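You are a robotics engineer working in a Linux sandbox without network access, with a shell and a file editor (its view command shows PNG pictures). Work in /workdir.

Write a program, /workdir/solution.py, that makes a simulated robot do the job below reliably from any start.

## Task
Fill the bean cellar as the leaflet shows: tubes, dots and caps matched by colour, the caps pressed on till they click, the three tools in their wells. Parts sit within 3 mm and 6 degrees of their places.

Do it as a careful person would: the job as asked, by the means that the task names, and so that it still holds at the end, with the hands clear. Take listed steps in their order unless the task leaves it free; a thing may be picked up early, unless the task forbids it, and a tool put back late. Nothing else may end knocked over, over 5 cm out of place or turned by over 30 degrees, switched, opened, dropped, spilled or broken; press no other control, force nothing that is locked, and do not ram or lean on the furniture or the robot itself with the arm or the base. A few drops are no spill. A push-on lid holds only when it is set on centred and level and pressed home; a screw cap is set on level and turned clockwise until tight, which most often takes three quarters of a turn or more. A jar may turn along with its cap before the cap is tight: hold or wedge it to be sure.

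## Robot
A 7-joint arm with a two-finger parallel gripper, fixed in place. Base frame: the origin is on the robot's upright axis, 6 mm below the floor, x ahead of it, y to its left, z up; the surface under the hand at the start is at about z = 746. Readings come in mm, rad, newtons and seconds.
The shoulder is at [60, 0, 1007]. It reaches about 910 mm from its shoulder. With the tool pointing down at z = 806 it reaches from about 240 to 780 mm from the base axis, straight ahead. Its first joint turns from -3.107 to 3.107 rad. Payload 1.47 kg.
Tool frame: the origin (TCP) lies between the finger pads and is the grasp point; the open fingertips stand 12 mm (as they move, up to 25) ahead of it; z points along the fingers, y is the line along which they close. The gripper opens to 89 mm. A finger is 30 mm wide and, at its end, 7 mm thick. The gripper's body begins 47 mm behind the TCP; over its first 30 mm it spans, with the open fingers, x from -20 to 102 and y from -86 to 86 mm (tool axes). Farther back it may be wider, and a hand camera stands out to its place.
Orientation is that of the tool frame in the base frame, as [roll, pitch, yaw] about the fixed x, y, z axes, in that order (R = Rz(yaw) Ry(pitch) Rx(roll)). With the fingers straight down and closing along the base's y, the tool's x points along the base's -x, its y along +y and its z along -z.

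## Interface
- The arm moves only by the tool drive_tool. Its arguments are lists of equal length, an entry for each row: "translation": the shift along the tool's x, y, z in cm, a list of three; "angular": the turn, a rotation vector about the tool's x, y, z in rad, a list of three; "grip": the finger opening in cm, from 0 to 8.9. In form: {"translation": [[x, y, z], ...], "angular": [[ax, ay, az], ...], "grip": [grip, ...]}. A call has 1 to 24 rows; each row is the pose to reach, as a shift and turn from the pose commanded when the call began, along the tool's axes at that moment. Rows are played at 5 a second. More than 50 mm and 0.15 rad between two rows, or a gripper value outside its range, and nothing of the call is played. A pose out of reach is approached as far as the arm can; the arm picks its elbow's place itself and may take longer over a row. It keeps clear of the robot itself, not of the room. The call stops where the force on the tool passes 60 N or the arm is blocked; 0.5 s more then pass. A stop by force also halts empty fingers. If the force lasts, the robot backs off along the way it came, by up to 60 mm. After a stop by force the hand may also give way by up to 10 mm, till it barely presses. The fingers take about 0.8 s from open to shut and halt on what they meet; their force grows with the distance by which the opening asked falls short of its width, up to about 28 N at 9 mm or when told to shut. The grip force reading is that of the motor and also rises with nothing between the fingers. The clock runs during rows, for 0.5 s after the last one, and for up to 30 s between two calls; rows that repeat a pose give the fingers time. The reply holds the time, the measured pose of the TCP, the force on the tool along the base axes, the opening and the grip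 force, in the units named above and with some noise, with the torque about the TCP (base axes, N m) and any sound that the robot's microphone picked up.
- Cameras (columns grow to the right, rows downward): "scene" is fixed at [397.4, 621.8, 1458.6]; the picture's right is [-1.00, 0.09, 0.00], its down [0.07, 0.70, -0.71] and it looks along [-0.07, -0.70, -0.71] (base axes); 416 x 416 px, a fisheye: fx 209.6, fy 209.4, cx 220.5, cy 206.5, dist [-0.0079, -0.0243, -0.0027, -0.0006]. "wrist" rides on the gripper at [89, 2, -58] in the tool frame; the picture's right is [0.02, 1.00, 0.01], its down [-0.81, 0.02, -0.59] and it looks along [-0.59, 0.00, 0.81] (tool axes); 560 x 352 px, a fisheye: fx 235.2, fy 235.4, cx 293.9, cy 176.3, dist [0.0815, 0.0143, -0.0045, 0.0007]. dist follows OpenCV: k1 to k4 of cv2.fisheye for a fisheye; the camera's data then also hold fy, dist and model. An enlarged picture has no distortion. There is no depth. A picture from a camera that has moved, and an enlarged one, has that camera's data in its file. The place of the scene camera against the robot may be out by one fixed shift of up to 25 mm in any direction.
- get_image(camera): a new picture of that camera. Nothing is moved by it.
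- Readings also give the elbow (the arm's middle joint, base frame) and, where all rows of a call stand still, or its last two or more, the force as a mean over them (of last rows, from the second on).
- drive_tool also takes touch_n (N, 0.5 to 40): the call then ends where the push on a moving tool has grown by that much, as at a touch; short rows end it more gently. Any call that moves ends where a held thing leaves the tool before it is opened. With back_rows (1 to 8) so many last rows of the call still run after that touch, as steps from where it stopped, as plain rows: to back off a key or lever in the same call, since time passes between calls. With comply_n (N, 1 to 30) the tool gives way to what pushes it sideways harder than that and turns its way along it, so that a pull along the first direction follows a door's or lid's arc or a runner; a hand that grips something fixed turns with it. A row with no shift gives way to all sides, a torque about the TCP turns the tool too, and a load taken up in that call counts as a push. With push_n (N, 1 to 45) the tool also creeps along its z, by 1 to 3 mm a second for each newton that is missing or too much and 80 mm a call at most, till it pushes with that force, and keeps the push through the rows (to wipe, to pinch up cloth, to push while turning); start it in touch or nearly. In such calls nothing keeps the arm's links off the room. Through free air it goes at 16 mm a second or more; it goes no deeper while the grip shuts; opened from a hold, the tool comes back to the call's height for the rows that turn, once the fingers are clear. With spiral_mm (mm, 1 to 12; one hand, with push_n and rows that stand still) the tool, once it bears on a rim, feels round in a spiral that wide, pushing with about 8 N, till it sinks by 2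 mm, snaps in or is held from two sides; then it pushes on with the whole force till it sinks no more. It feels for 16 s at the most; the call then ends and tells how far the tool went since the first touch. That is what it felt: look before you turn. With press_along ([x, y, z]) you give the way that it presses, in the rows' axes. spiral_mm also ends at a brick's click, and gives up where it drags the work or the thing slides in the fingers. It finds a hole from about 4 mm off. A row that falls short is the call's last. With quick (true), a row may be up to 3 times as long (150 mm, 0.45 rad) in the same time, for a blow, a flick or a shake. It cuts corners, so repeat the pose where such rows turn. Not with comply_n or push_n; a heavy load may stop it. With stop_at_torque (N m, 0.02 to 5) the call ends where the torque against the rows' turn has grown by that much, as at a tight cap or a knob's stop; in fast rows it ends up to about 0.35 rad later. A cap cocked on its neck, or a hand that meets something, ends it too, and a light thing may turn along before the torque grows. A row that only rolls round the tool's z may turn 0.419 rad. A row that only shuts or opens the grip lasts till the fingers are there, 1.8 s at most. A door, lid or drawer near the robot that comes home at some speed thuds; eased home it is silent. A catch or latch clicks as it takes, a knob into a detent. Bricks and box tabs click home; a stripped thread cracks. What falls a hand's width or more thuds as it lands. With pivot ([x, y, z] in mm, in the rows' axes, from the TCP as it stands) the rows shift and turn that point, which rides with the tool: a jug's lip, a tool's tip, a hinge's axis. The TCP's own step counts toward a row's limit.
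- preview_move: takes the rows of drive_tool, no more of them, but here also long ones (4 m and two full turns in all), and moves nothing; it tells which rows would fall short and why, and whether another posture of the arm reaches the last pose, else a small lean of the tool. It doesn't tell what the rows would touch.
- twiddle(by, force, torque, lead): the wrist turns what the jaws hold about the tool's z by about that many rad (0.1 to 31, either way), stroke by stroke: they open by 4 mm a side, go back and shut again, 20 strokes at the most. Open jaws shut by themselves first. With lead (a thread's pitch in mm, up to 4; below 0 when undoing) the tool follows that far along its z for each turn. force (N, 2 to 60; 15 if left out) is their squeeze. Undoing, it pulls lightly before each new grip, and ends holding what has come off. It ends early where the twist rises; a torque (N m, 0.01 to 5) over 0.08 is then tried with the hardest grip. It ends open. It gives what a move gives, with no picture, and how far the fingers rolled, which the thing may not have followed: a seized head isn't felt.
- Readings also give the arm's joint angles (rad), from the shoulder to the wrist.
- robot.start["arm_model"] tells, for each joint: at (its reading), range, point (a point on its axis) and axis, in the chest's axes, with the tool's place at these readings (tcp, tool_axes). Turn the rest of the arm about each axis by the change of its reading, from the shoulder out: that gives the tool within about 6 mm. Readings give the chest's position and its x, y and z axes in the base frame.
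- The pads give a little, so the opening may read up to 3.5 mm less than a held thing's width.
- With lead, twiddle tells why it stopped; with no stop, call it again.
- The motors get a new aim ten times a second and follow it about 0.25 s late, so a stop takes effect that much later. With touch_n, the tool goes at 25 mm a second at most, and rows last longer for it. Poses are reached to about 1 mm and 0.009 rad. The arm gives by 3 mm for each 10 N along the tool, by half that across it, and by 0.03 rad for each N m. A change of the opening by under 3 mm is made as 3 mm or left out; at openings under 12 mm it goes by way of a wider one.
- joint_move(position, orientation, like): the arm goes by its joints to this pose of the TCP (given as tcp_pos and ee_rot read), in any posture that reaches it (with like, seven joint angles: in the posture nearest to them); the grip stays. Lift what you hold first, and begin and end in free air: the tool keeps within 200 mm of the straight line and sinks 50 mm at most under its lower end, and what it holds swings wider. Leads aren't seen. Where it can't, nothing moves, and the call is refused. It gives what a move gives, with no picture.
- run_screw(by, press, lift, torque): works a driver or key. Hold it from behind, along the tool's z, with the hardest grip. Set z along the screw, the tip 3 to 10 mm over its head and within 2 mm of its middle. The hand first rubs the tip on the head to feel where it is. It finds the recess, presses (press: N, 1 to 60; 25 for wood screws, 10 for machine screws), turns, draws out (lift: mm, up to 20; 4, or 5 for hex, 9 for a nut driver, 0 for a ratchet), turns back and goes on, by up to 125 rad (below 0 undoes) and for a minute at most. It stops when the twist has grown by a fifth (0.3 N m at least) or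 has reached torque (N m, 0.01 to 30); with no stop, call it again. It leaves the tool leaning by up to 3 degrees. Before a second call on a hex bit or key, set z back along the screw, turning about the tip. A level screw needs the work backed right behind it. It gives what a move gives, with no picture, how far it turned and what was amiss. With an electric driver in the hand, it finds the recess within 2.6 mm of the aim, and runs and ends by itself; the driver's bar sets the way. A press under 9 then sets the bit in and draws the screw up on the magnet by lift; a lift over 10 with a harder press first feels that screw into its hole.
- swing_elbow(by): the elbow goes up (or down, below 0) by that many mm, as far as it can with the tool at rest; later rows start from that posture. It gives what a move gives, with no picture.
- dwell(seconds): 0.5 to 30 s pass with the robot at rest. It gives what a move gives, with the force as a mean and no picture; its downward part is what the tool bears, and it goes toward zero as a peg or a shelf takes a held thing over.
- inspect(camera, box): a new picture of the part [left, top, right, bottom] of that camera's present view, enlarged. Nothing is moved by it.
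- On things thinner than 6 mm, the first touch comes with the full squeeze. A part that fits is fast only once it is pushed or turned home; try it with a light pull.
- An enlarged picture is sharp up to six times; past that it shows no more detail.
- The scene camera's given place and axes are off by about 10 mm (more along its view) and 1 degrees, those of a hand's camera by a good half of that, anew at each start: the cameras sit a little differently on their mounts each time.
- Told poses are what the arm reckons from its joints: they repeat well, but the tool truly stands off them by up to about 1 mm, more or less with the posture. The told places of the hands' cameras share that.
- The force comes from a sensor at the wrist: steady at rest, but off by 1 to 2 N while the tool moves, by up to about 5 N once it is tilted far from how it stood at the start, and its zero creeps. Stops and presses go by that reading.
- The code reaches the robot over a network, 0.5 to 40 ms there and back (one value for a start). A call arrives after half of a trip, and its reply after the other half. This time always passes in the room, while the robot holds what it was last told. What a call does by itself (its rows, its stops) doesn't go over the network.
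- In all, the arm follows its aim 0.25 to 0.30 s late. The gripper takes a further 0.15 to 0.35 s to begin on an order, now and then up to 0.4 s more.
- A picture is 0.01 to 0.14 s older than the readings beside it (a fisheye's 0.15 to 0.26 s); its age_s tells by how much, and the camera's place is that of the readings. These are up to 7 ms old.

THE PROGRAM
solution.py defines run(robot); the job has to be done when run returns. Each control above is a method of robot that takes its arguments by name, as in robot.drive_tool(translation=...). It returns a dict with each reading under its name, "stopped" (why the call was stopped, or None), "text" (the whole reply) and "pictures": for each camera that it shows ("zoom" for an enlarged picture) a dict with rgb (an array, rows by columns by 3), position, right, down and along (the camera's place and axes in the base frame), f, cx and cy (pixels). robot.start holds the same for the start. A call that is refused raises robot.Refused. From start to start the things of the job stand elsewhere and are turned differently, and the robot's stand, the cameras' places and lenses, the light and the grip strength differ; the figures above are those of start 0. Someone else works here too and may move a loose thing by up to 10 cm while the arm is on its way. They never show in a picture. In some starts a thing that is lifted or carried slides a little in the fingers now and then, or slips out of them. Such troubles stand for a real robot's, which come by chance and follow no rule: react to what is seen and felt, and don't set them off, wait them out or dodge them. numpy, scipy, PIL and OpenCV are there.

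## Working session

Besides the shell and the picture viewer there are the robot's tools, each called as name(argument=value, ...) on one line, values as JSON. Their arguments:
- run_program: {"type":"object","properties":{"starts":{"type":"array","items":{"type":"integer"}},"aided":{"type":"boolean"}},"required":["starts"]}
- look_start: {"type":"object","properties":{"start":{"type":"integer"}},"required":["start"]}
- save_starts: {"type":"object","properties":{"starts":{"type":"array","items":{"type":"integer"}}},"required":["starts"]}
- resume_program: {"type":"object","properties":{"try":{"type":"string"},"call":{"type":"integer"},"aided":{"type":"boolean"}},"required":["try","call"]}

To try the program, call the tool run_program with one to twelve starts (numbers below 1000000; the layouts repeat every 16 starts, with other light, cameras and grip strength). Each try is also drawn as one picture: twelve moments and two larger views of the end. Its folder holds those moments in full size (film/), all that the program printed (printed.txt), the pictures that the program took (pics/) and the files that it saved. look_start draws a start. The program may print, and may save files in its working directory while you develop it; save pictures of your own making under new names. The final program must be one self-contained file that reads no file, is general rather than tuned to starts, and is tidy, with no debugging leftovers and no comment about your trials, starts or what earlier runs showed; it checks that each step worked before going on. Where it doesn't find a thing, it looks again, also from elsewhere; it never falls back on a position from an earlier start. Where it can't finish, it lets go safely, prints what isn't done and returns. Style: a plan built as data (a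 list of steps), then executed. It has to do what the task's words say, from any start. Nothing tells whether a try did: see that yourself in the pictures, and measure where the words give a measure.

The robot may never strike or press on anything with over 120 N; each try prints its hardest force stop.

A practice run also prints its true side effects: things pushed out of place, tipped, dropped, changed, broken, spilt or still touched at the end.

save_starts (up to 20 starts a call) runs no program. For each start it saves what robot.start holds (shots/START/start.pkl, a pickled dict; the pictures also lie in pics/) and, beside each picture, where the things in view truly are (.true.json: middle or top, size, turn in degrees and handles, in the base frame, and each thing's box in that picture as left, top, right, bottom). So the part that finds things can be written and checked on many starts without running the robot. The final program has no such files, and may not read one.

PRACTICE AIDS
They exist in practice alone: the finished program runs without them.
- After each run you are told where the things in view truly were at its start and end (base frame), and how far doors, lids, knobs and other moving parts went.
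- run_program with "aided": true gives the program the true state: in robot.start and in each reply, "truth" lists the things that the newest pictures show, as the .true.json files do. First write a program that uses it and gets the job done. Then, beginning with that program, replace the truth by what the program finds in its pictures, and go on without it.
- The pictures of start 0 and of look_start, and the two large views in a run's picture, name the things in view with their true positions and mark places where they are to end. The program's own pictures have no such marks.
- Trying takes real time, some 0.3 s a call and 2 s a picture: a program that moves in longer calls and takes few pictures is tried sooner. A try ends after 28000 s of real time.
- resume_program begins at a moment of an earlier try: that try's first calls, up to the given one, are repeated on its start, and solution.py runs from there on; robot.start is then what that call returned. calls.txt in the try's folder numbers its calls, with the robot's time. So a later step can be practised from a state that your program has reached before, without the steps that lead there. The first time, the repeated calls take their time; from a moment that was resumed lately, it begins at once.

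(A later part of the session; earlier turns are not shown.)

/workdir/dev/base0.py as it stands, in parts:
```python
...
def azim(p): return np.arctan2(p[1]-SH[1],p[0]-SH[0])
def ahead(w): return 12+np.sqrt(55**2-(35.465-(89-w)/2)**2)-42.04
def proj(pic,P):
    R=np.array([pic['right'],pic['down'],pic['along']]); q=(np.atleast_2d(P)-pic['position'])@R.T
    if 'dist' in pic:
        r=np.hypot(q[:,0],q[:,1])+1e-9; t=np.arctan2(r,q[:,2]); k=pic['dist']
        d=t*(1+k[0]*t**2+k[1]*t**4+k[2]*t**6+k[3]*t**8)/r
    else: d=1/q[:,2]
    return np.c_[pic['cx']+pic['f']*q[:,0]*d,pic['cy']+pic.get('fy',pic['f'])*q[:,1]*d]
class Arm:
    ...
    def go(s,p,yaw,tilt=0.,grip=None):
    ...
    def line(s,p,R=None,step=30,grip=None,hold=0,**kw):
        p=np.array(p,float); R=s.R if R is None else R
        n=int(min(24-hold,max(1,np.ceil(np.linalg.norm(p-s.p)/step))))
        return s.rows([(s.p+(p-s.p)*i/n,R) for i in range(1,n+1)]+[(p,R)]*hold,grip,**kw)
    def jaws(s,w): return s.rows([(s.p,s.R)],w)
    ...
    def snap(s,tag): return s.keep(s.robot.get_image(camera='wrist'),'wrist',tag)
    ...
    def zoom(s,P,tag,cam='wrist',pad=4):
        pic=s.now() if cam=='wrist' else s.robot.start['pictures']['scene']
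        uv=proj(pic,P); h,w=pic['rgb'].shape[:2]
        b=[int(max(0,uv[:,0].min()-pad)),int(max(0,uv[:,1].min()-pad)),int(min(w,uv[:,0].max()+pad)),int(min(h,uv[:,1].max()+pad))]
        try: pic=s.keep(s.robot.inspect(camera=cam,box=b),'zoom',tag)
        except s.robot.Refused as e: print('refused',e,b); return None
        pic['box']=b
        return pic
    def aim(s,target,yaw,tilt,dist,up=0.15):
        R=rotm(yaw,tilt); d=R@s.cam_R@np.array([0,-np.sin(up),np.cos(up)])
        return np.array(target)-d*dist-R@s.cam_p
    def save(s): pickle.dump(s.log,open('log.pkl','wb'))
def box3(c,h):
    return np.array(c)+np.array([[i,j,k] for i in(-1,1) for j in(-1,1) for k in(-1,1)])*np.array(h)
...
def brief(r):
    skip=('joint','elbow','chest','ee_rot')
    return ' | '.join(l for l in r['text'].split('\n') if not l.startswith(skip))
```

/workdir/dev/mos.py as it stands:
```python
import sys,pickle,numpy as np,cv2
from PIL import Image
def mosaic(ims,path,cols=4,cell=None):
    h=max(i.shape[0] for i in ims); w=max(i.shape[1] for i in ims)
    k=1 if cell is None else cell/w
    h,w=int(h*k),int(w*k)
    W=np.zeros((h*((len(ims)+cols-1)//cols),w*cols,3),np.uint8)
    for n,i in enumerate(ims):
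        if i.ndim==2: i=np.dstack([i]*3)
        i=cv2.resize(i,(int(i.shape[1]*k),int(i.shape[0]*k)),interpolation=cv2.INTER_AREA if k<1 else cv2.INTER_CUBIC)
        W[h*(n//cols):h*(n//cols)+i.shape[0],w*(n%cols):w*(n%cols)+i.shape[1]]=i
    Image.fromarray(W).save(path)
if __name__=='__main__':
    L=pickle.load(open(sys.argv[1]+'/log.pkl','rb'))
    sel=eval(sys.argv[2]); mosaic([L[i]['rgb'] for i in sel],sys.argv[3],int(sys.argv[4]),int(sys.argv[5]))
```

```bash
cd /workdir; mkdir -p src; cat > src/a_geometry.py <<'EOF'
"""Fill the bean cellar: six tubes, six caps and three tools, in the leaflet's order.

The hand camera is calibrated on the holes of the block, the parts are found in a
survey of the table, and each part is measured again just before it is taken, while
it is held and after it is set down.  Lengths are in mm, angles in rad, forces in N.
"""
import itertools
from dataclasses import dataclass, field, replace

import cv2
import numpy as np
from scipy import ndimage
from scipy.optimize import least_squares
from scipy.spatial.transform import Rotation

# ---------------------------------------------------------------- geometry

SHOULDER = np.array([60.0, 0.0, 1007.0])
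UP = np.array([0.0, 0.0, 1.0])
ROUGH_TABLE_Z = 746.0


def wrap(angle):
    return (angle + np.pi) % (2 * np.pi) - np.pi


def unit(vector):
    return vector / np.maximum(np.linalg.norm(vector, axis=-1, keepdims=True), 1e-12)


def heading(angle):
    return np.stack([np.cos(angle), np.sin(angle), np.zeros_like(angle)], -1)


def azimuth(point):
    return np.arctan2(point[1] - SHOULDER[1], point[0] - SHOULDER[0])


def radius(point):
    return np.hypot(point[0] - SHOULDER[0], point[1] - SHOULDER[1])


def polar(angle, distance, z):
    return at_height(SHOULDER + distance * heading(angle), z)


def at_height(point, z):
    return np.array([point[0], point[1], z])


def turn(rotvec):
    return Rotation.from_rotvec(rotvec).as_matrix()


def angle_between(a, b):
    return np.arctan2(np.linalg.norm(np.cross(a, b)), a @ b)


def swing(a, b):
    """The least rotation that takes direction a to direction b."""
    return turn(unit(np.cross(a, b)) * angle_between(a, b))


def tool_axes(yaw, tilt=0.0):
    """Fingers down and the camera on the side of yaw; tilt swings the fingers to that side."""
    return Rotation.from_euler("xyz", [np.pi, -tilt, yaw]).as_matrix()


def peaks(score, spacing, count, floor):
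    """(row, column) of the highest local maxima of a map."""
    rows, cols = np.nonzero((score == ndimage.maximum_filter(score, spacing)) & (score > floor))
    order = np.argsort(-score[rows, cols])[:count]
    return list(zip(rows[order], cols[order]))


EOF
cat > src/b_view.py <<'EOF'
# ---------------------------------------------------------------- pictures


class View:
    """A picture with its camera; fix is the camera's shift and turn against its told place."""

    def __init__(self, picture, fix=np.zeros(6)):
        self.picture = picture
        self.rgb = picture["rgb"]
        told = np.array([picture["right"], picture["down"], picture["along"]], float).T
        self.eye = np.asarray(picture["position"], float) + told @ fix[:3]
        self.axes = told @ turn(fix[3:])
        self.focal = np.array([picture["f"], picture.get("fy", picture["f"])])
        self.middle = np.array([picture["cx"], picture["cy"]])
        self.size = np.array(self.rgb.shape[1::-1])

    def project(self, points):
        local = (np.asarray(points) - self.eye) @ self.axes
        if "dist" in self.picture:
            off_axis = np.hypot(local[..., 0], local[..., 1]) + 1e-9
            theta = np.minimum(np.arctan2(off_axis, local[..., 2]), 1.6)
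            gain = theta * np.polyval([*self.picture["dist"][::-1], 1.0], theta ** 2) / off_axis
        else:
            gain = 1.0 / np.maximum(local[..., 2], 1.0)
        return self.middle + self.focal * local[..., :2] * gain[..., None]

    def shows(self, pixels):
        """Whether pixels lie in the picture and are not covered by the hand."""
        inside = np.all((pixels > 1) & (pixels < self.size - 2), -1)
        if "covered" in self.picture:
            inside &= sample(self.picture["covered"], pixels) == 0
        return inside


def sample(image, pixels):
    """Bilinear values of an image at an array of (column, row) places."""
    flat = np.clip(pixels, -1e4, 1e4).reshape(-1, 2).astype(np.float32)
    grid = np.pad(flat, ((0, -len(flat) % 512), (0, 0))).reshape(-1, 512, 2)
    values = cv2.remap(image, grid, None, cv2.INTER_LINEAR, borderMode=cv2.BORDER_REPLICATE)
    values = values.reshape(-1, *image.shape[2:])[:len(flat)]
    return values.reshape(*pixels.shape[:-1], *image.shape[2:])


def edge_profiles(view, points, outward, span):
    """Colours along lines of +-span mm across the picture of an outline.

    Returns the outline's pixels, the lines' pixel step per mm, the offsets and the colours.
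    """
    pixels = view.project(points)
    normal = unit(view.project(points + 0.1 * outward) - pixels)
    step = normal * (view.focal[0] / np.linalg.norm(points - view.eye, axis=1))[:, None]
    offsets = np.linspace(-span, span, 61)
    lines = pixels[:, None] + step[:, None] * offsets[None, :, None]
    return pixels, step, offsets, sample(view.rgb.astype(np.float32), lines)


def crest(strength, offsets):
    """Offset and height of the highest crest in each row, to a fraction of a sample."""
    best = strength[:, 1:-1].argmax(1) + 1
    left, top, right = (strength[np.arange(len(best)), best + k] for k in (-1, 0, 1))
    shift = np.clip(0.5 * (right - left) / np.maximum(2 * top - left - right, 1e-9), -1, 1)
    return offsets[best] + shift * (offsets[1] - offsets[0]), np.where((top >= left) & (top >= right), top, 0)


EOF
cat > src/c_block.py <<'EOF'
# ---------------------------------------------------------------- the block

# Drawing of the block's top at scale 1, as (x, y, radius); the scale is measured.
BLOCK_SIZE = np.array([280.0, 115.0, 40.0])
HOLES = np.array([[-112.5 + 45 * i, 28.0, 15.6] for i in range(6)])
WELLS = np.array([[-85.0, -30.0, 10.1], [0.0, -30.0, 11.5], [85.0, -30.0, 7.5]])
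DOTS = np.array([[x, 3.0, 5.0] for x in HOLES[:, 0]])
MARKS = np.vstack([HOLES, WELLS, DOTS])
OPENINGS = tuple(range(9))
DOT_MARKS = tuple(range(9, 15))


@dataclass(frozen=True)
class Block:
    top: np.ndarray
    yaw: float
    scale: float

    def point(self, drawn):
        drawn = self.scale * np.asarray(drawn, float)
        return self.top + drawn[..., :1] * heading(self.yaw) + drawn[..., 1:2] * heading(self.yaw + np.pi / 2)

    def rim(self):
        return self.point(BLOCK_SIZE[:2] / 2 * list(itertools.product((-1, -0.5, 0, 0.5, 1), (-1, 1))))

    def circles(self, marks, count=40):
        """Points on the edges of the given marks, with the edges' tangents."""
        ring = heading(self.yaw + np.arange(count) * 2 * np.pi / count)
        drawn = MARKS[list(marks)]
        points = self.point(drawn)[:, None] + self.scale * drawn[:, 2, None, None] * ring
        return points.reshape(-1, 3), np.tile(np.cross(UP, ring), (len(drawn), 1))

    def changed(self, by):
        return Block(self.top + by[:3], self.yaw + by[3] / 100, self.scale + by[4] / 100)

    @property
    def table_z(self):
        return self.top[2] - self.scale * BLOCK_SIZE[2]


def darkness(shade, size):
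    """How much darker a disc of this radius (cells) is than its surroundings, on every side."""
    contrast = []
    for way in heading(np.arange(12) * np.pi / 6)[:, :2]:
        outer, inner = (np.roll(shade, tuple(np.rint(way * r).astype(int)), (0, 1))
                        for r in (1.15 * size + 1.2, 0.75 * size - 0.8))
        contrast.append(np.minimum(outer - inner, 0.8))
    return cv2.GaussianBlur(np.sort(contrast, 0)[:6].mean(0), (0, 0), 1.0)


def spot_block(view, centre, reach, cell=2.0):
    """The best match of the block's pattern of holes within reach of a point, or None."""
    ticks = np.arange(-reach, reach, cell)
    grid = centre + np.stack([*np.meshgrid(ticks, ticks), np.zeros((len(ticks),) * 2)], -1)
    pixels = view.project(grid)
    shade = np.log(sample(cv2.GaussianBlur(view.rgb.max(2).astype(np.float32), (0, 0), 0.7), pixels) + 8)
    maps = {size: darkness(shade, size / cell) * view.shows(pixels) for size in set(MARKS[:9, 2])}
    spots = [grid[p] for p in peaks(maps[HOLES[0, 2]], 11, 20, 0.15)]
    best, best_score = None, 3.0
    for a, b in itertools.permutations(spots, 2):
        for first, last in itertools.combinations(range(6), 2):
            scale = np.linalg.norm(b - a) / (HOLES[last, 0] - HOLES[first, 0])
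            if last - first < 3 or not 0.82 < scale < 1.18:
                continue
            block = Block(np.zeros(3), np.arctan2(*(b - a)[1::-1]), scale)
            block = replace(block, top=a - block.point(HOLES[first]))
            cells = (block.point(MARKS[:9]) - grid[0, 0])[:, :2] / cell
            match = np.array([sample(maps[size], at[None])[0] for size, at in zip(MARKS[:9, 2], cells)])
            score = np.maximum(match, 0).sum()
            if score > best_score and np.sum(match[:6] > 0.15) >= 5 and np.sum(match[6:] > 0.1) >= 2:
                best, best_score = block, score
    return best


@dataclass
class Edges:
    """Edge points found in a view for the points of an outline."""
    pixels: np.ndarray
    normals: np.ndarray
    good: np.ndarray

    def misfit(self, view, points):
        return np.sum((view.project(points) - self.pixels) * self.normals, 1)[self.good]


def block_edges(view, block, marks, span):
    points, tangents = block.circles(marks)
    outward = unit(np.cross(tangents, view.eye - points))
    pixels, step, offsets, colours = edge_profiles(view, points, outward, span)
    slope = ndimage.gaussian_filter1d(colours, max(1.0, 7.0 / span), axis=1, order=1)
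    is_opening = np.repeat(np.isin(marks, OPENINGS), len(points) // len(marks))
    strength = np.where(is_opening[:, None], slope.sum(2), np.abs(slope).sum(2))
    offset, height = crest(strength, offsets)
    found = pixels + step * offset[:, None]
    along = unit(view.project(points + 0.1 * tangents) - pixels)
    return Edges(found, along[:, ::-1] * (1, -1), view.shows(found) & (height > 0.3 * span))


def fit_block(view, block, marks, free, spans):
    """Fit the free ones of (x, y, z, yaw, scale); also gives the edges and the share that agrees."""
    basis = np.eye(5)[list(free)]
    for span in spans:
        edges = block_edges(view, block, marks, span)
        if edges.good.sum() < 40:
            return block, edges, 0.0
        fit = least_squares(lambda x: edges.misfit(view, block.changed(x @ basis).circles(marks)[0]),
                            np.zeros(len(basis)), loss="cauchy", f_scale=0.4 * span)
        block = block.changed(fit.x @ basis)
    pixels_per_mm = view.focal[0] / np.linalg.norm(block.top - view.eye)
    return block, edges, np.mean(np.abs(fit.fun) < 0.5 * pixels_per_mm)


def calibrate(sightings, block):
    """The camera's fix and the block that best explain hole edges seen from many sides."""
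    def misfit(x):
        points = block.changed(x[6:]).circles(OPENINGS)[0]
        fix = x[:6] * (1, 1, 1, 0.002, 0.002, 0.002)
        return np.concatenate([e.misfit(View(p, fix), points) for p, e in sightings] + [0.03 * x[:6]])

    fit = least_squares(misfit, np.zeros(11), loss="soft_l1", f_scale=0.5)
    return fit.x[:6] * (1, 1, 1, 0.002, 0.002, 0.002), block.changed(fit.x[6:]), np.median(np.abs(fit.fun))


EOF
cat > dev/lib.py <<'EOF'
import glob,pickle,json,time,sys
sys.path.insert(0,'/workdir/dev')
from mos import mosaic
open('/workdir/dev/_cat.py','w').write(''.join(open(f).read() for f in sorted(glob.glob('/workdir/src/*.py'))))
from _cat import *
np.set_printoptions(precision=2,suppress=True,linewidth=170)
def load(run): return pickle.load(open(f'/workdir/runs/{run}/log.pkl','rb'))
EOF
cat > dev/t1.py <<'EOF'
from lib import *
for s in range(16):
    d=pickle.load(open(f'shots/{s}/start.pkl','rb')); t=json.load(open(f'shots/{s}/pics/000_wrist.true.json'))['things'][0]
    t0=time.time(); v=View(d['pictures']['wrist']); b=spot_block(v,at_height(d['tcp_pos'],782),560)
    print(s,None if b is None else (b.top[:2]-t['centre'][:2],round(np.degrees(wrap(b.yaw-np.radians(t['yaw']))),1),round(b.scale*280/t['size'][0],3)),round(time.time()-t0,2))
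for run in ['005_start16','005_start19','005_start25','005_start12','005_start20']:
    L=load(run); t=L[0]['all']['bean cellar block']; S=[]
    for p in L:
        if p['tag']!='block': continue
        v=View(p); b=spot_block(v,at_height(t['centre'],782),200)
        if b is None: print('none'); continue
        b,e,sh=fit_block(v,b,OPENINGS,(0,1,3,4),(4,2)); S.append((p,e)); 
    fix,b,m=calibrate(S,b)
    S=[(p,block_edges(View(p,fix),b,OPENINGS,1.5)) for p in L if p['tag']=='block']
    print(run,t['centre'],t['foot_top_z'],t['size'],t['yaw'])
    for use in [range(8),[0,2,3,4,5],[0,1,2,4,6,7],[1,2,3,4,5,6],[0,1,6,7]]:
        f,bb,m=calibrate([S[i] for i in use],b); print('  ',f[:3],np.degrees(f[3:]),bb.top,'%.2f %.2f med %.3f'%(np.degrees(bb.yaw),bb.scale*280,m))
        if len(use)==8: pickle.dump((f,bb),open(f'runs/{run}/cal.pkl','wb')); F,BB=f,bb
    print('   per view',[fit_block(View(p,F),BB,OPENINGS,(0,1,2,3),(1.5,))[0].top-BB.top for p,e in S])
EOF
python3 dev/t1.py
```

```text
0 (array([ 7.37, -0.59]), np.float64(0.0), np.float64(1.026)) 0.27
1 (array([ 4.16, -0.42]), np.float64(0.2), np.float64(1.014)) 0.24
2 (array([-9.47, -0.82]), np.float64(1.1), np.float64(0.968)) 0.23
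3 (array([ 1.11, -0.04]), np.float64(-0.5), np.float64(1.025)) 0.25
4 (array([-0.08,  2.6 ]), np.float64(-1.5), np.float64(0.982)) 0.22
5 (array([-4.48,  6.07]), np.float64(-0.1), np.float64(0.988)) 0.26
6 (array([-2.96, -1.13]), np.float64(0.7), np.float64(0.983)) 0.23
7 (array([-14.8 ,   9.61]), np.float64(0.0), np.float64(0.971)) 0.24
8 (array([-1.62,  3.41]), np.float64(-0.1), np.float64(0.983)) 0.23
9 (array([-1.83,  2.93]), np.float64(-0.2), np.float64(0.956)) 0.22
10 (array([-19.37,  -0.36]), np.float64(0.2), np.float64(0.945)) 0.25
11 (array([-12.09,  -1.06]), np.float64(-0.1), np.float64(0.969)) 0.22
12 (array([ 0.04, -0.23]), np.float64(0.4), np.float64(0.994)) 0.23
13 (array([-6.38, -2.27]), np.float64(0.1), np.float64(1.014)) 0.23
14 (array([ 5.88, -0.01]), np.float64(-0.5), np.float64(1.023)) 0.24
15 (array([-1.35,  4.18]), np.float64(-0.8), np.float64(0.965)) 0.23
005_start16 [515.0, 309.0, 767.0] [746.0, 787.0] [283.0, 116.0, 40.0] -31.0
   [ 3.59 -0.96  7.14] [ 0.28  0.11 -0.8 ] [514.18 308.64 786.46] -30.42 283.18 med 0.367
   [ 3.61 -1.23  7.88] [ 0.22  0.08 -0.61] [514.14 308.53 786.54] -30.61 281.98 med 0.370
   [ 3.52 -1.    7.16] [ 0.27  0.12 -0.8 ] [514.15 308.66 786.54] -30.41 283.07 med 0.329
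   [-15.42   4.99   0.08] [ -0.4    7.08 -10.64] [514.33 308.36 796.5 ] -18.34 283.48 med 0.355
   [ 4.01 -0.82  5.3 ] [ 0.25  0.02 -0.86] [514.21 308.77 785.69] -30.40 285.74 med 0.291
   per view [array([ 0.08,  0.03, -0.28]), array([ 0.05,  0.14, -0.02]), array([-0.11, -0.1 ,  0.11]), array([ 0.02, -0.03, -0.31]), array([-0.18, -0.19, -0.13]), array([ 0.25, -0.28,  0.16]), array([0.02, 0.09, 0.12]), array([ 0.04,  0.07, -0.26])]
005_start19 [473.0, -124.0, 765.0] [744.0, 786.0] [296.0, 122.0, 42.0] -15.0
   [ 2.33  6.4  -1.18] [-0.05 -0.1  -0.67] [ 472.21 -124.43  785.49] -15.18 296.02 med 0.205
   [ 2.36  6.1  -0.63] [-0.09 -0.12 -0.55] [ 472.26 -124.39  785.27] -15.29 295.44 med 0.213
   [ 2.48  6.34 -1.45] [-0.08 -0.12 -0.69] [ 472.2  -124.46  785.44] -15.17 296.28 med 0.188
   [ -0.91  19.25 -20.49] [-0.2   0.58 -1.63] [ 472.29 -124.45  809.04] -14.01 295.85 med 0.210
   [ 2.42  6.46 -0.25] [-0.   -0.1  -0.72] [ 472.16 -124.5   785.74] -15.13 294.83 med 0.167
   per view [array([ 0.04,  0.04, -0.12]), array([-0.06, -0.12, -0.01]), array([-0.01, -0.13, -0.33]), array([0.16, 0.1 , 0.14]), array([0.11, 0.09, 0.06]), array([-0.03,  0.11, -0.07]), array([-0.09, -0.09, -0.07]), array([-0.04,  0.02,  0.12])]
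005_start25 [406.0, 279.0, 755.0] [734.0, 776.0] [290.0, 119.0, 41.0] -43.0
   [ 1.46  5.93 -6.96] [0.29 0.33 0.17] [405.15 278.9  774.95] -42.75 289.58 med 0.216
   [ 1.63  5.53 -5.6 ] [0.28 0.28 0.3 ] [405.23 279.05 774.16] -42.89 288.64 med 0.157
   [ 1.53  5.91 -6.9 ] [0.29 0.32 0.19] [405.12 278.86 775.02] -42.78 289.46 med 0.224
   [-11.45   3.9    0.79] [ 0.49  4.03 -6.9 ] [405.12 278.89 766.71] -34.81 289.83 med 0.171
   [  0.95   7.35 -16.92] [0.24 0.38 0.49] [405.04 278.77 775.16] -43.06 299.28 med 0.173
   per view [array([-0.05, -0.08, -0.33]), array([-0.12, -0.1 ,  0.26]), array([ 0.06,  0.18, -0.01]), array([0.06, 0.23, 0.08]), array([0.08, 0.18, 0.14]), array([ 0.16,  0.17, -0.24]), array([ 0.02,  0.06, -0.1 ]), array([-0.07, -0.38,  0.17])]
005_start12 [504.0, 389.0, 761.0] [742.0, 780.0] [265.0, 109.0, 38.0] -76.0
   [-5.51 -4.59 -0.61] [-0.18  0.28 -0.29] [503.21 387.87 779.49] -75.71 264.40 med 0.353
   [-5.56 -4.62  1.21] [-0.09  0.3  -0.23] [503.22 388.01 779.1 ] -75.75 262.44 med 0.327
   [-5.3  -4.79 -0.72] [-0.23  0.26 -0.36] [503.24 387.78 779.41] -75.64 264.53 med 0.341
   [-13.9   -2.38  -4.15] [-0.48  3.1  -4.28] [503.33 387.86 784.23] -70.81 264.35 med 0.352
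   [-5.22 -2.95 -9.5 ] [-0.14  0.23 -0.46] [503.17 387.69 776.03] -75.57 275.68 med 0.293
   per view [array([-0.21, -0.01, -0.7 ]), array([ 0.03, -0.1 ,  0.09]), array([0.13, 0.08, 0.06]), array([0.03, 0.25, 0.22]), array([ 0.03,  0.18, -0.1 ]), array([-0.06,  0.09, -0.05]), array([ 0.04, -0.13, -0.07]), array([ 0.11, -0.24, -0.05])]
005_start20 [540.0, 379.0, 765.0] [746.0, 783.0] [260.0, 107.0, 37.0] 9.0
   [ 0.81 -0.92 -9.38] [-0.61 -0.03 -0.48] [539.98 379.46 783.65] 8.80 259.55 med 0.224
   [  0.13  -0.63 -10.48] [-0.6   0.17 -0.66] [540.01 379.48 783.99] 9.04 260.57 med 0.171
   [ 0.77 -1.03 -9.24] [-0.62 -0.03 -0.47] [539.98 379.48 783.7 ] 8.79 259.37 med 0.232
   [ 14.75 -19.81  19.56] [-0.59 -4.53  6.1 ] [540.11 379.37 749.17] 0.84 259.40 med 0.173
   [ 1.92 -1.62 -1.2 ] [-0.47 -0.28 -0.23] [539.95 379.33 785.59] 8.52 250.75 med 0.192
   per view [array([-0.02,  0.22,  0.3 ]), array([-0.02, -0.08,  0.25]), array([0.1 , 0.07, 0.03]), array([-0.01,  0.05,  0.1 ]), array([-0.03,  0.02, -0.06]), array([ 0.06, -0.16, -0.15]), array([-0.03, -0.17, -0.34]), array([-0.21,  0.09, -0.01])]
```

```bash
cd /workdir; cat > dev/t2.py <<'EOF'
from lib import *
ims=[]
for run in ['005_start16','005_start19','005_start25','005_start12','005_start20']:
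    L=load(run)
    for n in ['orange bean tube','yellow bean tube','bean mister','grinder brush','bean funnel','orange tube cap']:
        ims.append([p for p in L if p['tag']==n][0 if n[0]!='y' else 1]['rgb'])
mosaic(ims,'pics/a.png',6,280)
EOF
python3 dev/t2.py
```

```text
(no output)
```

View /workdir/pics/a.png

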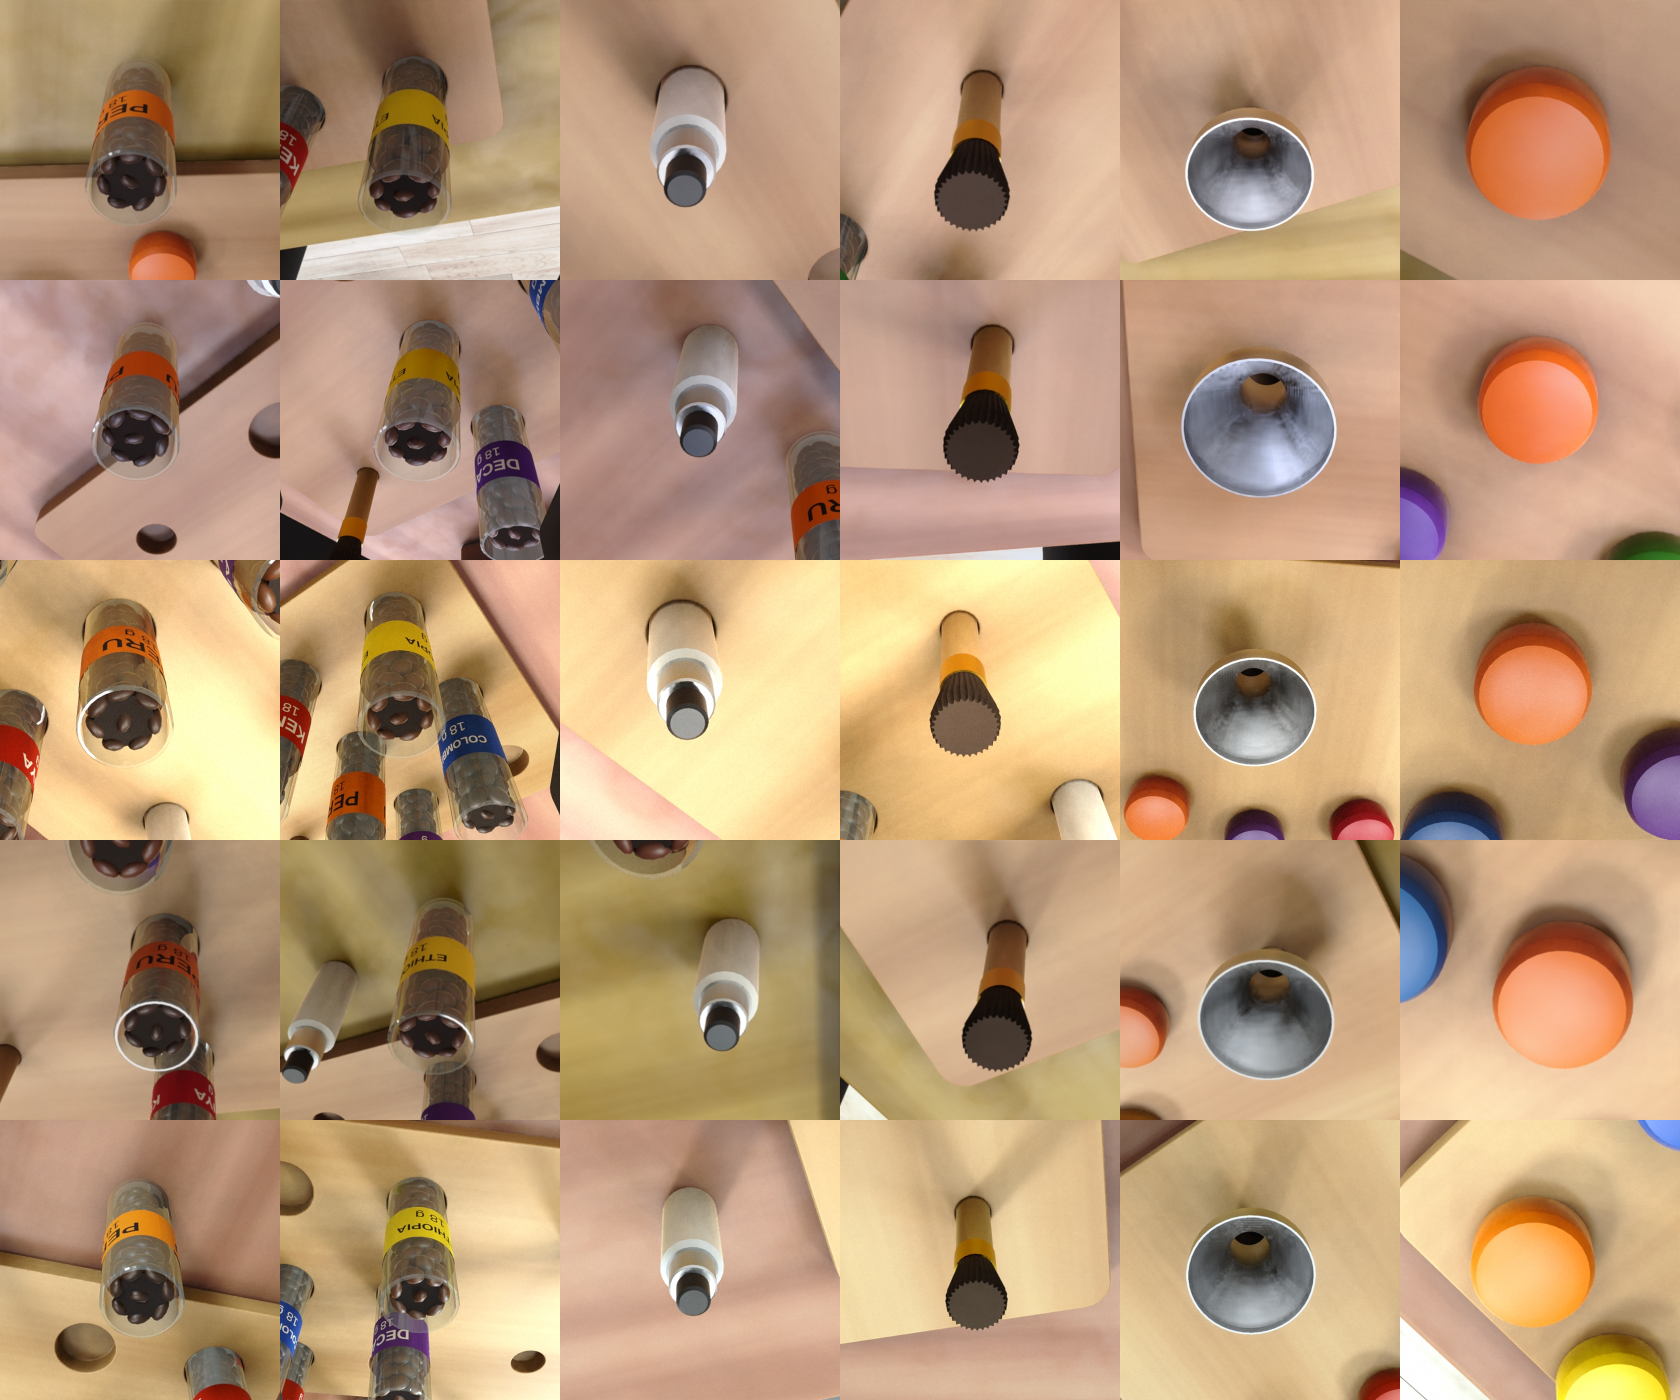

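```bash
cd /workdir; cat > dev/exp3.py <<'EOF'
def calib(A):
    T=A.truth; B=T['bean cellar block']; c=np.array(B['centre']); c[2]=B['foot_top_z'][1]; az=azim(c)
    b=Block(c,np.radians(B['yaw']),B['size'][0]/280); S=[]
    A.go(polar(azim(A.p),480,1090),azim(A.p),0.)
    for psi,tilt,h,u in [(0,.6,270,0),(1.5,0,220,0),(2.4,0,110,50),(-.8,0,110,-50),(-2.4,0,110,30),(-1.5,.5,290,0)]:
        A.go(A.aim(c,az+psi,tilt,h) if tilt else b.point([u,0])+[0,0,h],az+psi,tilt); p=A.zoom(b.rim(),'block')
        v=View(p); bb=spot_block(v,c,200)
        if bb: S.append((p,fit_block(v,bb,OPENINGS,(0,1,3,4),(4,2))[1]))
    fix,b,m=calibrate(S,b); fix,b,m=calibrate([(p,block_edges(View(p,fix),b,OPENINGS,1.5)) for p,e in S],b)
    pickle.dump((fix,b.top,b.yaw,b.scale),open('cal.pkl','wb')); print(fix,b,m)
    return fix,b
def run(robot):
    A=Arm(robot)
    try: main(A)
    finally: A.save()
def main(A):
    fix,b=calib(A); T=A.truth; s=b.scale; z0=b.table_z; hi=z0+240
    def pick(n,dia,below,wide=20):
        t=T[n]; p=np.array(t['centre']); foot,top=t['foot_top_z']; a=azim(p)
        others=[np.array(o['centre'])[:2]-p[:2] for k,o in T.items() if k!=n and 'board' not in k and 'block' not in k]
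        psi=max(np.linspace(-1.2,1.2,25),key=lambda q:min(np.linalg.norm(o-sg*(dia/2+18)*heading(a+q+np.pi/2)[:2]) for o in others for sg in(-1,1))-abs(q))
        A.go([p[0],p[1],hi],a+psi,0,dia+wide); z=top-below+ahead(dia)
        print(n,'down',brief(A.line([p[0],p[1],z],hold=2))); print('grip',brief(A.jaws(dia-10))); A.robot.dwell(seconds=.5)
        A.zoom(box3(p,np.array(t['size'])/2+6),'held0 '+n); A.line([p[0],p[1],hi],hold=2); print('up',brief(A.r))
        return z-foot
    def show(n,drop):
        A.go([290,300,1270],np.radians(155),0); A.zoom(box3(A.p-[0,0,drop/2-10],[30,30,drop/2+20]),'side '+n,'scene')
        A.go([290,300,1270],np.radians(-115),-0.3); A.zoom(box3(A.p-[0,0,drop/2-10],[30,30,drop/2+20]),'side '+n,'scene')
    def over(n,mark,drop,z,turned=0):
        p=b.point(MARKS[mark]); yaw=min([b.yaw+turned,b.yaw+turned+np.pi],key=lambda y:abs(wrap(y-azim(p)))) if not turned else b.yaw+turned
        A.go([p[0],p[1],hi],yaw,0); A.go([p[0],p[1],z+drop+8],yaw,0); A.go([p[0],p[1],z+drop+6],yaw,0); print('over',A.p[:2]-p[:2])
        A.zoom(box3(A.p-[0,0,drop/2+10],[25,25,drop/2+10]),'held1 '+n); A.snap('raw '+n); return p
    for n,dia,below,mark,turned in [('yellow bean tube',30,27,2,0),('bean funnel',50,16,6,-np.pi/2),('bean mister',22,40,7,-np.pi/2),('grinder brush',14,45,8,-np.pi/2)]:
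        drop=pick(n,dia*s,below*s); show(n,drop); p=over(n,mark,drop,b.top[2],turned)
        r=A.line(p+[0,0,drop-36],step=4,touch_n=5); print('insert depth',b.top[2]+drop-A.p[2],brief(r))
        if b.top[2]+drop-A.p[2]<6:
            r=A.rows([(A.p,A.R)]*3,push_n=8,spiral_mm=3); print('spiral',b.top[2]+drop-A.p[2],brief(r))
        print(brief(A.jaws(dia+14))); A.line(A.p+[0,0,60],hold=3); A.zoom(box3(p+[0,0,30],[25,25,40]),'set '+n); print(T[n]); A.line([p[0],p[1],hi])
        if 'tube' in n:
            top=T[n]['foot_top_z'][1]; n='yellow tube cap'
            drop=pick(n,36*s,14*s,16); show(n,drop); p=over(n,mark,drop,top)
            r=A.line(A.p-[0,0,25],step=3,touch_n=4); print('cap depth',top+drop-A.p[2],brief(r))
            for f in (6,12,20,30):
                r=A.rows([(A.p,A.R)]*6,push_n=f); print('push',f,top+drop-A.p[2],brief(r))
            print(brief(A.jaws(50))); A.line(A.p+[0,0,60],hold=3); A.zoom(box3(p+[0,0,30],[25,25,40]),'set '+n); print(T[n]); A.line([p[0],p[1],hi])
EOF
cat dev/base0.py src/*.py dev/exp3.py > solution.py
```

```text
(no output)
```

run_program(starts=[2], aided=true)

```text
start 2: the program ran to its end; ended at 253 s after 129 calls; force stops 0; side effects: none; picture: runs/006_start2/film.png
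truly, at the start (base frame, mm): bean cellar block middle [396.0, 279.0, 753.0], turned 55.0 degrees; red bean tube middle [344.0, 499.0, 781.0], turned -87.0 degrees; orange bean tube middle [205.0, 532.0, 781.0], turned -157.0 degrees; yellow bean tube middle [252.0, 490.0, 781.0], turned -28.0 degrees; green bean tube middle [297.0, 541.0, 781.0], turned -177.0 degrees; blue bean tube middle [299.0, 449.0, 781.0], turned -133.0 degrees; purple bean tube middle [250.0, 583.0, 781.0], turned -40.0 degrees; bean funnel middle [720.0, 125.0, 767.0], turned 74.0 degrees; bean mister middle [161.0, 581.0, 769.0], turned -146.0 degrees; grinder brush middle [227.0, 390.0, 779.0], turned 43.0 degrees; red tube cap middle [613.0, -14.0, 757.0], turned 77.0 degrees; orange tube cap middle [650.0, 51.0, 757.0], turned -61.0 degrees; yellow tube cap middle [623.0, 91.0, 757.0], turned -24.0 degrees; green tube cap middle [652.0, -42.0, 757.0], turned 80.0 degrees; blue tube cap middle [585.0, 40.0, 757.0], turned -24.0 degrees; purple tube cap middle [690.0, 14.0, 757.0], turned 32.0 degrees
truly, at the end (base frame, mm): bean cellar block middle [398.0, 280.0, 753.0], turned 54.0 degrees; red bean tube middle [344.0, 499.0, 781.0], turned -87.0 degrees; orange bean tube middle [205.0, 532.0, 781.0], turned -157.0 degrees; yellow bean tube middle [363.0, 278.0, 787.0], turned -72.0 degrees; green bean tube middle [297.0, 541.0, 781.0], turned -177.0 degrees; blue bean tube middle [299.0, 449.0, 781.0], turned -133.0 degrees; purple bean tube middle [250.0, 583.0, 781.0], turned -40.0 degrees; bean funnel middle [374.0, 196.0, 774.0], turned -14.0 degrees; bean mister middle [422.0, 262.0, 781.0], turned 44.0 degrees; grinder brush middle [470.0, 329.0, 785.0], turned -24.0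 degrees; yellow tube cap middle [363.0, 278.0, 827.0], turned 41.0 degrees; blue tube cap middle [585.0, 40.0, 757.0], turned -24.0 degrees; bean cellar leaflet middle [652.0, 511.0, 866.0], turned -54.0 degrees; bean tube board middle [239.0, 476.0, 741.0], turned -42.0 degrees; tube cap board middle [675.0, 68.0, 741.0], turned -38.0 degrees
que: [-0.03, 0.04, 0.0] | grip_width: 20.7 | finger_force: 20.8 | stopped in row 4: the force on the tool changed by as much as was asked; the commanded pose now lies on the row's line, as far along as the tool got
spiral 28.36630501082118 clock: 206.7 | tcp_pos: [420.3, 262.3, 801.3] | contact_force: [2.5, 3.2, 5.4] | mean force: [-1.19, -0.54, 6.45] | wrist_torque: [0.04, -0.04, 0.01] | grip_width: 20.7 | finger_force: 19.7 | the tool went since the first touch: [0.0, -1.3, -1.6]
clock: 208.2 | tcp_pos: [420.3, 262.4, 801.3] | contact_force: [0.1, 0.4, -0.6] | mean force: [0.1, 0.22, -0.39] | wrist_torque: [-0.06, 0.02, 0.0] | grip_width: 35.6 | finger_force: 0.1
{'name': 'bean mister', 'centre': [422.0, 262.0, 781.0], 'size': [21.0, 21.0, 72.0], 'yaw': 44.0, 'tilt': 0, 'foot_top_z': [745.0, 816.0]}
grinder brush down clock: 216.5 | tcp_pos: [226.7, 390.5, 800.3] | contact_force: [0.1, 0.2, -0.4] | mean force: [0.35, 0.44, -0.63] | wrist_torque: [-0.04, 0.01, 0.0] | grip_width: 32.9 | finger_force: 0.0
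grip clock: 217.9 | tcp_pos: [226.7, 390.5, 800.3] | contact_force: [0.1, 0.0, -0.3] | mean force: [0.19, 0.07, -0.26] | wrist_torque: [-0.01, 0.01, -0.01] | grip_width: 17.7 | finger_force: 22.2
up clock: 221.1 | tcp_pos: [226.8, 389.6, 973.1] | contact_force: [0.0, 0.2, -0.8] | mean force: [0.12, -0.06, -0.03] | wrist_torque: [-0.04, 0.0, -0.01] | grip_width: 17.7 | finger_force: 22.6
over [-0.57442458  0.70012096]
insert depth 0.5267996681989189 clock: 242.8 | tcp_pos: [466.9, 330.2, 833.3] | contact_force: [0.3, 0.1, 0.2] | wrist_torque: [-0.02, 0.08, -0.01] | grip_width: 17.7 | finger_force: 22.4 | stopped in row 4: the force on the tool changed by as much as was asked; the commanded pose now lies on the row's line, as far along as the tool got
spiral 31.52679966819892 clock: 248.6 | tcp_pos: [470.0, 329.8, 802.3] | contact_force: [0.2, 0.2, 0.0] | mean force: [0.14, -0.46, 4.13] | wrist_torque: [-0.04, 0.05, -0.01] | grip_width: 16.1 | finger_force: 22.3 | the tool went since the first touch: [2.3, -1.9, -30.7] | stopped in row 3: it sank and bears again, or is held from two sides; the commanded pose is now the measured one
clock: 249.7 | tcp_pos: [470.0, 329.8, 802.3] | contact_force: [0.2, 0.1, -0.7] | mean force: [0.21, 0.23, -0.24] | wrist_torque: [-0.02, 0.04, -0.01] | grip_width: 27.6 | finger_force: 0.0
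{'name': 'grinder brush', 'centre': [470.0, 329.0, 785.0], 'size': [18.0, 18.0, 81.0], 'yaw': -24.0, 'tilt': 0, 'foot_top_z': [745.0, 826.0]}
```

```bash
cd /workdir; head -42 runs/006_start2/printed.txt | sed -e 's/clock: [0-9.]* | //; s/wrist_torque: [^|]*| //; s/contact_force/F/; s/mean force/mF/' | cut -c1-330; python3 - <<'EOF'
import sys; sys.path.insert(0,'dev')
from lib import *
L=load('006_start2')
mosaic([p['rgb'] for p in L if p['tag'].startswith('side')],'pics/a.png',5,332)
mosaic([p['rgb'] for t in ('held0','held1','set') for p in L if p['tag'].startswith(t)],'pics/b.png',5,332)
EOF
```

```text
[1.64609616e-02 3.17644477e+00 3.20173621e+00 5.55945810e-03
 1.04889060e-03 5.89554479e-03] Block(top=array([396.39806015, 279.35500017, 771.23659876]), yaw=np.float64(0.968159012041995), scale=np.float64(0.9627078338218167)) 0.3439211636068771
yellow bean tube down tcp_pos: [251.5, 489.9, 821.4] | F: [0.2, 0.0, -0.1] | mF: [0.21, 0.4, -0.45] | grip_width: 48.8 | finger_force: 0.1
grip tcp_pos: [251.6, 489.9, 821.6] | F: [0.2, 0.1, 0.0] | mF: [0.3, 0.12, -0.06] | grip_width: 28.3 | finger_force: 19.2
up tcp_pos: [251.8, 490.2, 972.8] | F: [0.3, 0.1, -0.6] | mF: [0.08, 0.01, -0.22] | grip_width: 28.3 | finger_force: 19.5
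over [0.38710435 0.41119402]
insert depth 26.737199883094036 tcp_pos: [362.1, 277.2, 828.2] | F: [-0.1, 0.1, 0.7] | grip_width: 28.3 | finger_force: 19.9 | stopped in row 11: the force on the tool changed by as much as was asked; the commanded pose now lies on the row's line, as far along as the tool got
tcp_pos: [362.1, 277.1, 828.2] | F: [0.1, 0.3, -0.3] | mF: [0.14, 0.15, -0.07] | grip_width: 43.7 | finger_force: 0.1
{'name': 'yellow bean tube', 'centre': [361.0, 277.0, 787.0], 'size': [29.0, 29.0, 85.0], 'yaw': -70.0, 'tilt': 0, 'foot_top_z': [745.0, 830.0]}
yellow tube cap down tcp_pos: [623.3, 90.7, 776.8] | F: [0.2, 0.0, -0.2] | mF: [0.66, 0.13, -0.69] | grip_width: 50.4 | finger_force: 0.0
grip tcp_pos: [623.2, 90.7, 776.7] | F: [0.2, 0.1, -0.4] | mF: [0.23, 0.02, -0.34] | grip_width: 34.0 | finger_force: 20.5
up tcp_pos: [622.4, 91.4, 973.0] | F: [0.1, 0.2, -0.4] | mF: [0.07, 0.11, -0.17] | grip_width: 34.0 | finger_force: 21.0
over [-0.01289565  0.01119402]
cap depth 11.553165909740756 tcp_pos: [361.9, 277.2, 846.3] | F: [0.8, 0.4, -1.0] | grip_width: 34.0 | finger_force: 20.8 | heard: snap | stopped in row 9: the force on the tool changed by as much as was asked; the commanded pose now lies on the row's line, as far along as the tool got
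push 6 11.953165909740733 tcp_pos: [362.5, 277.9, 845.9] | F: [-0.4, -0.8, 5.4] | mF: [-0.63, -0.85, 5.38] | grip_width: 34.0 | finger_force: 20.6
push 12 12.753165909740687 tcp_pos: [363.5, 278.6, 845.1] | F: [-1.7, -1.9, 11.6] | mF: [-1.87, -1.66, 10.8] | grip_width: 34.0 | finger_force: 20.3
push 20 18.653165909740665 tcp_pos: [364.1, 279.3, 839.2] | F: [-2.0, -1.3, 15.7] | mF: [-2.06, -1.65, 15.06] | grip_width: 34.0 | finger_force: 19.0
push 30 39.653165909740665 tcp_pos: [364.8, 279.7, 818.2] | F: [-0.6, -0.8, 15.0] | mF: [-1.24, -0.66, 16.05] | grip_width: 33.6 | finger_force: 19.5
tcp_pos: [364.7, 279.7, 818.4] | F: [0.3, 0.4, -0.5] | mF: [0.34, 0.39, -0.21] | grip_width: 49.7 | finger_force: 0.2
{'name': 'yellow tube cap', 'centre': [361.0, 276.0, 827.0], 'size': [35.0, 35.0, 17.0], 'yaw': 43.0, 'tilt': 0, 'foot_top_z': [818.0, 835.0]}
bean funnel down tcp_pos: [719.2, 124.8, 803.9] | F: [0.2, 0.5, -0.5] | mF: [0.39, 0.47, -0.85] | grip_width: 67.6 | finger_force: 0.0
grip tcp_pos: [719.1, 124.9, 804.0] | F: [0.2, 0.4, -0.2] | mF: [0.16, 0.42, -0.38] | grip_width: 47.6 | finger_force: 21.5
up tcp_pos: [720.8, 125.6, 972.3] | F: [0.0, 0.1, -0.5] | mF: [-0.12, 0.28, -0.32] | grip_width: 47.6 | finger_force: 20.4
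short 2.158703314492302 -0.0052603405912106105
over [-0.20893735  0.0306389 ]
insert depth 26.099020320448176 tcp_pos: [373.8, 195.6, 810.6] | F: [0.3, 0.1, -0.7] | grip_width: 47.6 | finger_force: 20.7 | stopped in row 10: the force on the tool changed by as much as was asked; the commanded pose now lies on the row's line, as far along as the tool got
tcp_pos: [373.8, 195.6, 810.5] | F: [0.2, 0.0, -0.3] | mF: [0.22, 0.17, -0.42] | grip_width: 63.7 | finger_force: 0.0
{'name': 'bean funnel', 'centre': [374.0, 195.0, 774.0], 'size': [48.0, 48.0, 58.0], 'yaw': -13.0, 'tilt': 0, 'foot_top_z': [745.0, 803.0]}
bean mister down tcp_pos: [161.9, 580.7, 791.4] | F: [0.0, 0.2, -0.6] | mF: [0.08, 0.26, -0.59] | grip_width: 40.7 | finger_force: 0.2
grip tcp_pos: [161.9, 580.7, 791.5] | F: [0.0, -0.1, -0.2] | mF: [0.04, 0.03, -0.33] | grip_width: 20.7 | finger_force: 20.3
up tcp_pos: [161.3, 581.9, 972.3] | F: [0.4, 0.2, -0.7] | mF: [0.15, -0.11, -0.36] | grip_width: 20.7 | finger_force: 20.4
over [0.00831904 0.61537993]
insert depth -0.13369498917882083 tcp_pos: [420.5, 263.9, 829.8] | F: [0.2, 0.1, -0.5] | grip_width: 20.7 | finger_force: 20.8 | stopped in row 4: the force on the tool changed by as much as was asked; the commanded pose now lies on the row's line, as far along as the tool got
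spiral 28.36630501082118 tcp_pos: [420.3, 262.3, 801.3] | F: [2.5, 3.2, 5.4] | mF: [-1.19, -0.54, 6.45] | grip_width: 20.7 | finger_force: 19.7 | the tool went since the first touch: [0.0, -1.3, -1.6]
tcp_pos: [420.3, 262.4, 801.3] | F: [0.1, 0.4, -0.6] | mF: [0.1, 0.22, -0.39] | grip_width: 35.6 | finger_force: 0.1
{'name': 'bean mister', 'centre': [422.0, 262.0, 781.0], 'size': [21.0, 21.0, 72.0], 'yaw': 44.0, 'tilt': 0, 'foot_top_z': [745.0, 816.0]}
grinder brush down tcp_pos: [226.7, 390.5, 800.3] | F: [0.1, 0.2, -0.4] | mF: [0.35, 0.44, -0.63] | grip_width: 32.9 | finger_force: 0.0
grip tcp_pos: [226.7, 390.5, 800.3] | F: [0.1, 0.0, -0.3] | mF: [0.19, 0.07, -0.26] | grip_width: 17.7 | finger_force: 22.2
up tcp_pos: [226.8, 389.6, 973.1] | F: [0.0, 0.2, -0.8] | mF: [0.12, -0.06, -0.03] | grip_width: 17.7 | finger_force: 22.6
over [-0.57442458  0.70012096]
insert depth 0.5267996681989189 tcp_pos: [466.9, 330.2, 833.3] | F: [0.3, 0.1, 0.2] | grip_width: 17.7 | finger_force: 22.4 | stopped in row 4: the force on the tool changed by as much as was asked; the commanded pose now lies on the row's line, as far along as the tool got
spiral 31.52679966819892 tcp_pos: [470.0, 329.8, 802.3] | F: [0.2, 0.2, 0.0] | mF: [0.14, -0.46, 4.13] | grip_width: 16.1 | finger_force: 22.3 | the tool went since the first touch: [2.3, -1.9, -30.7] | stopped in row 3: it sank and bears again, or is held from two sides; the commanded pose is now the measured one
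```

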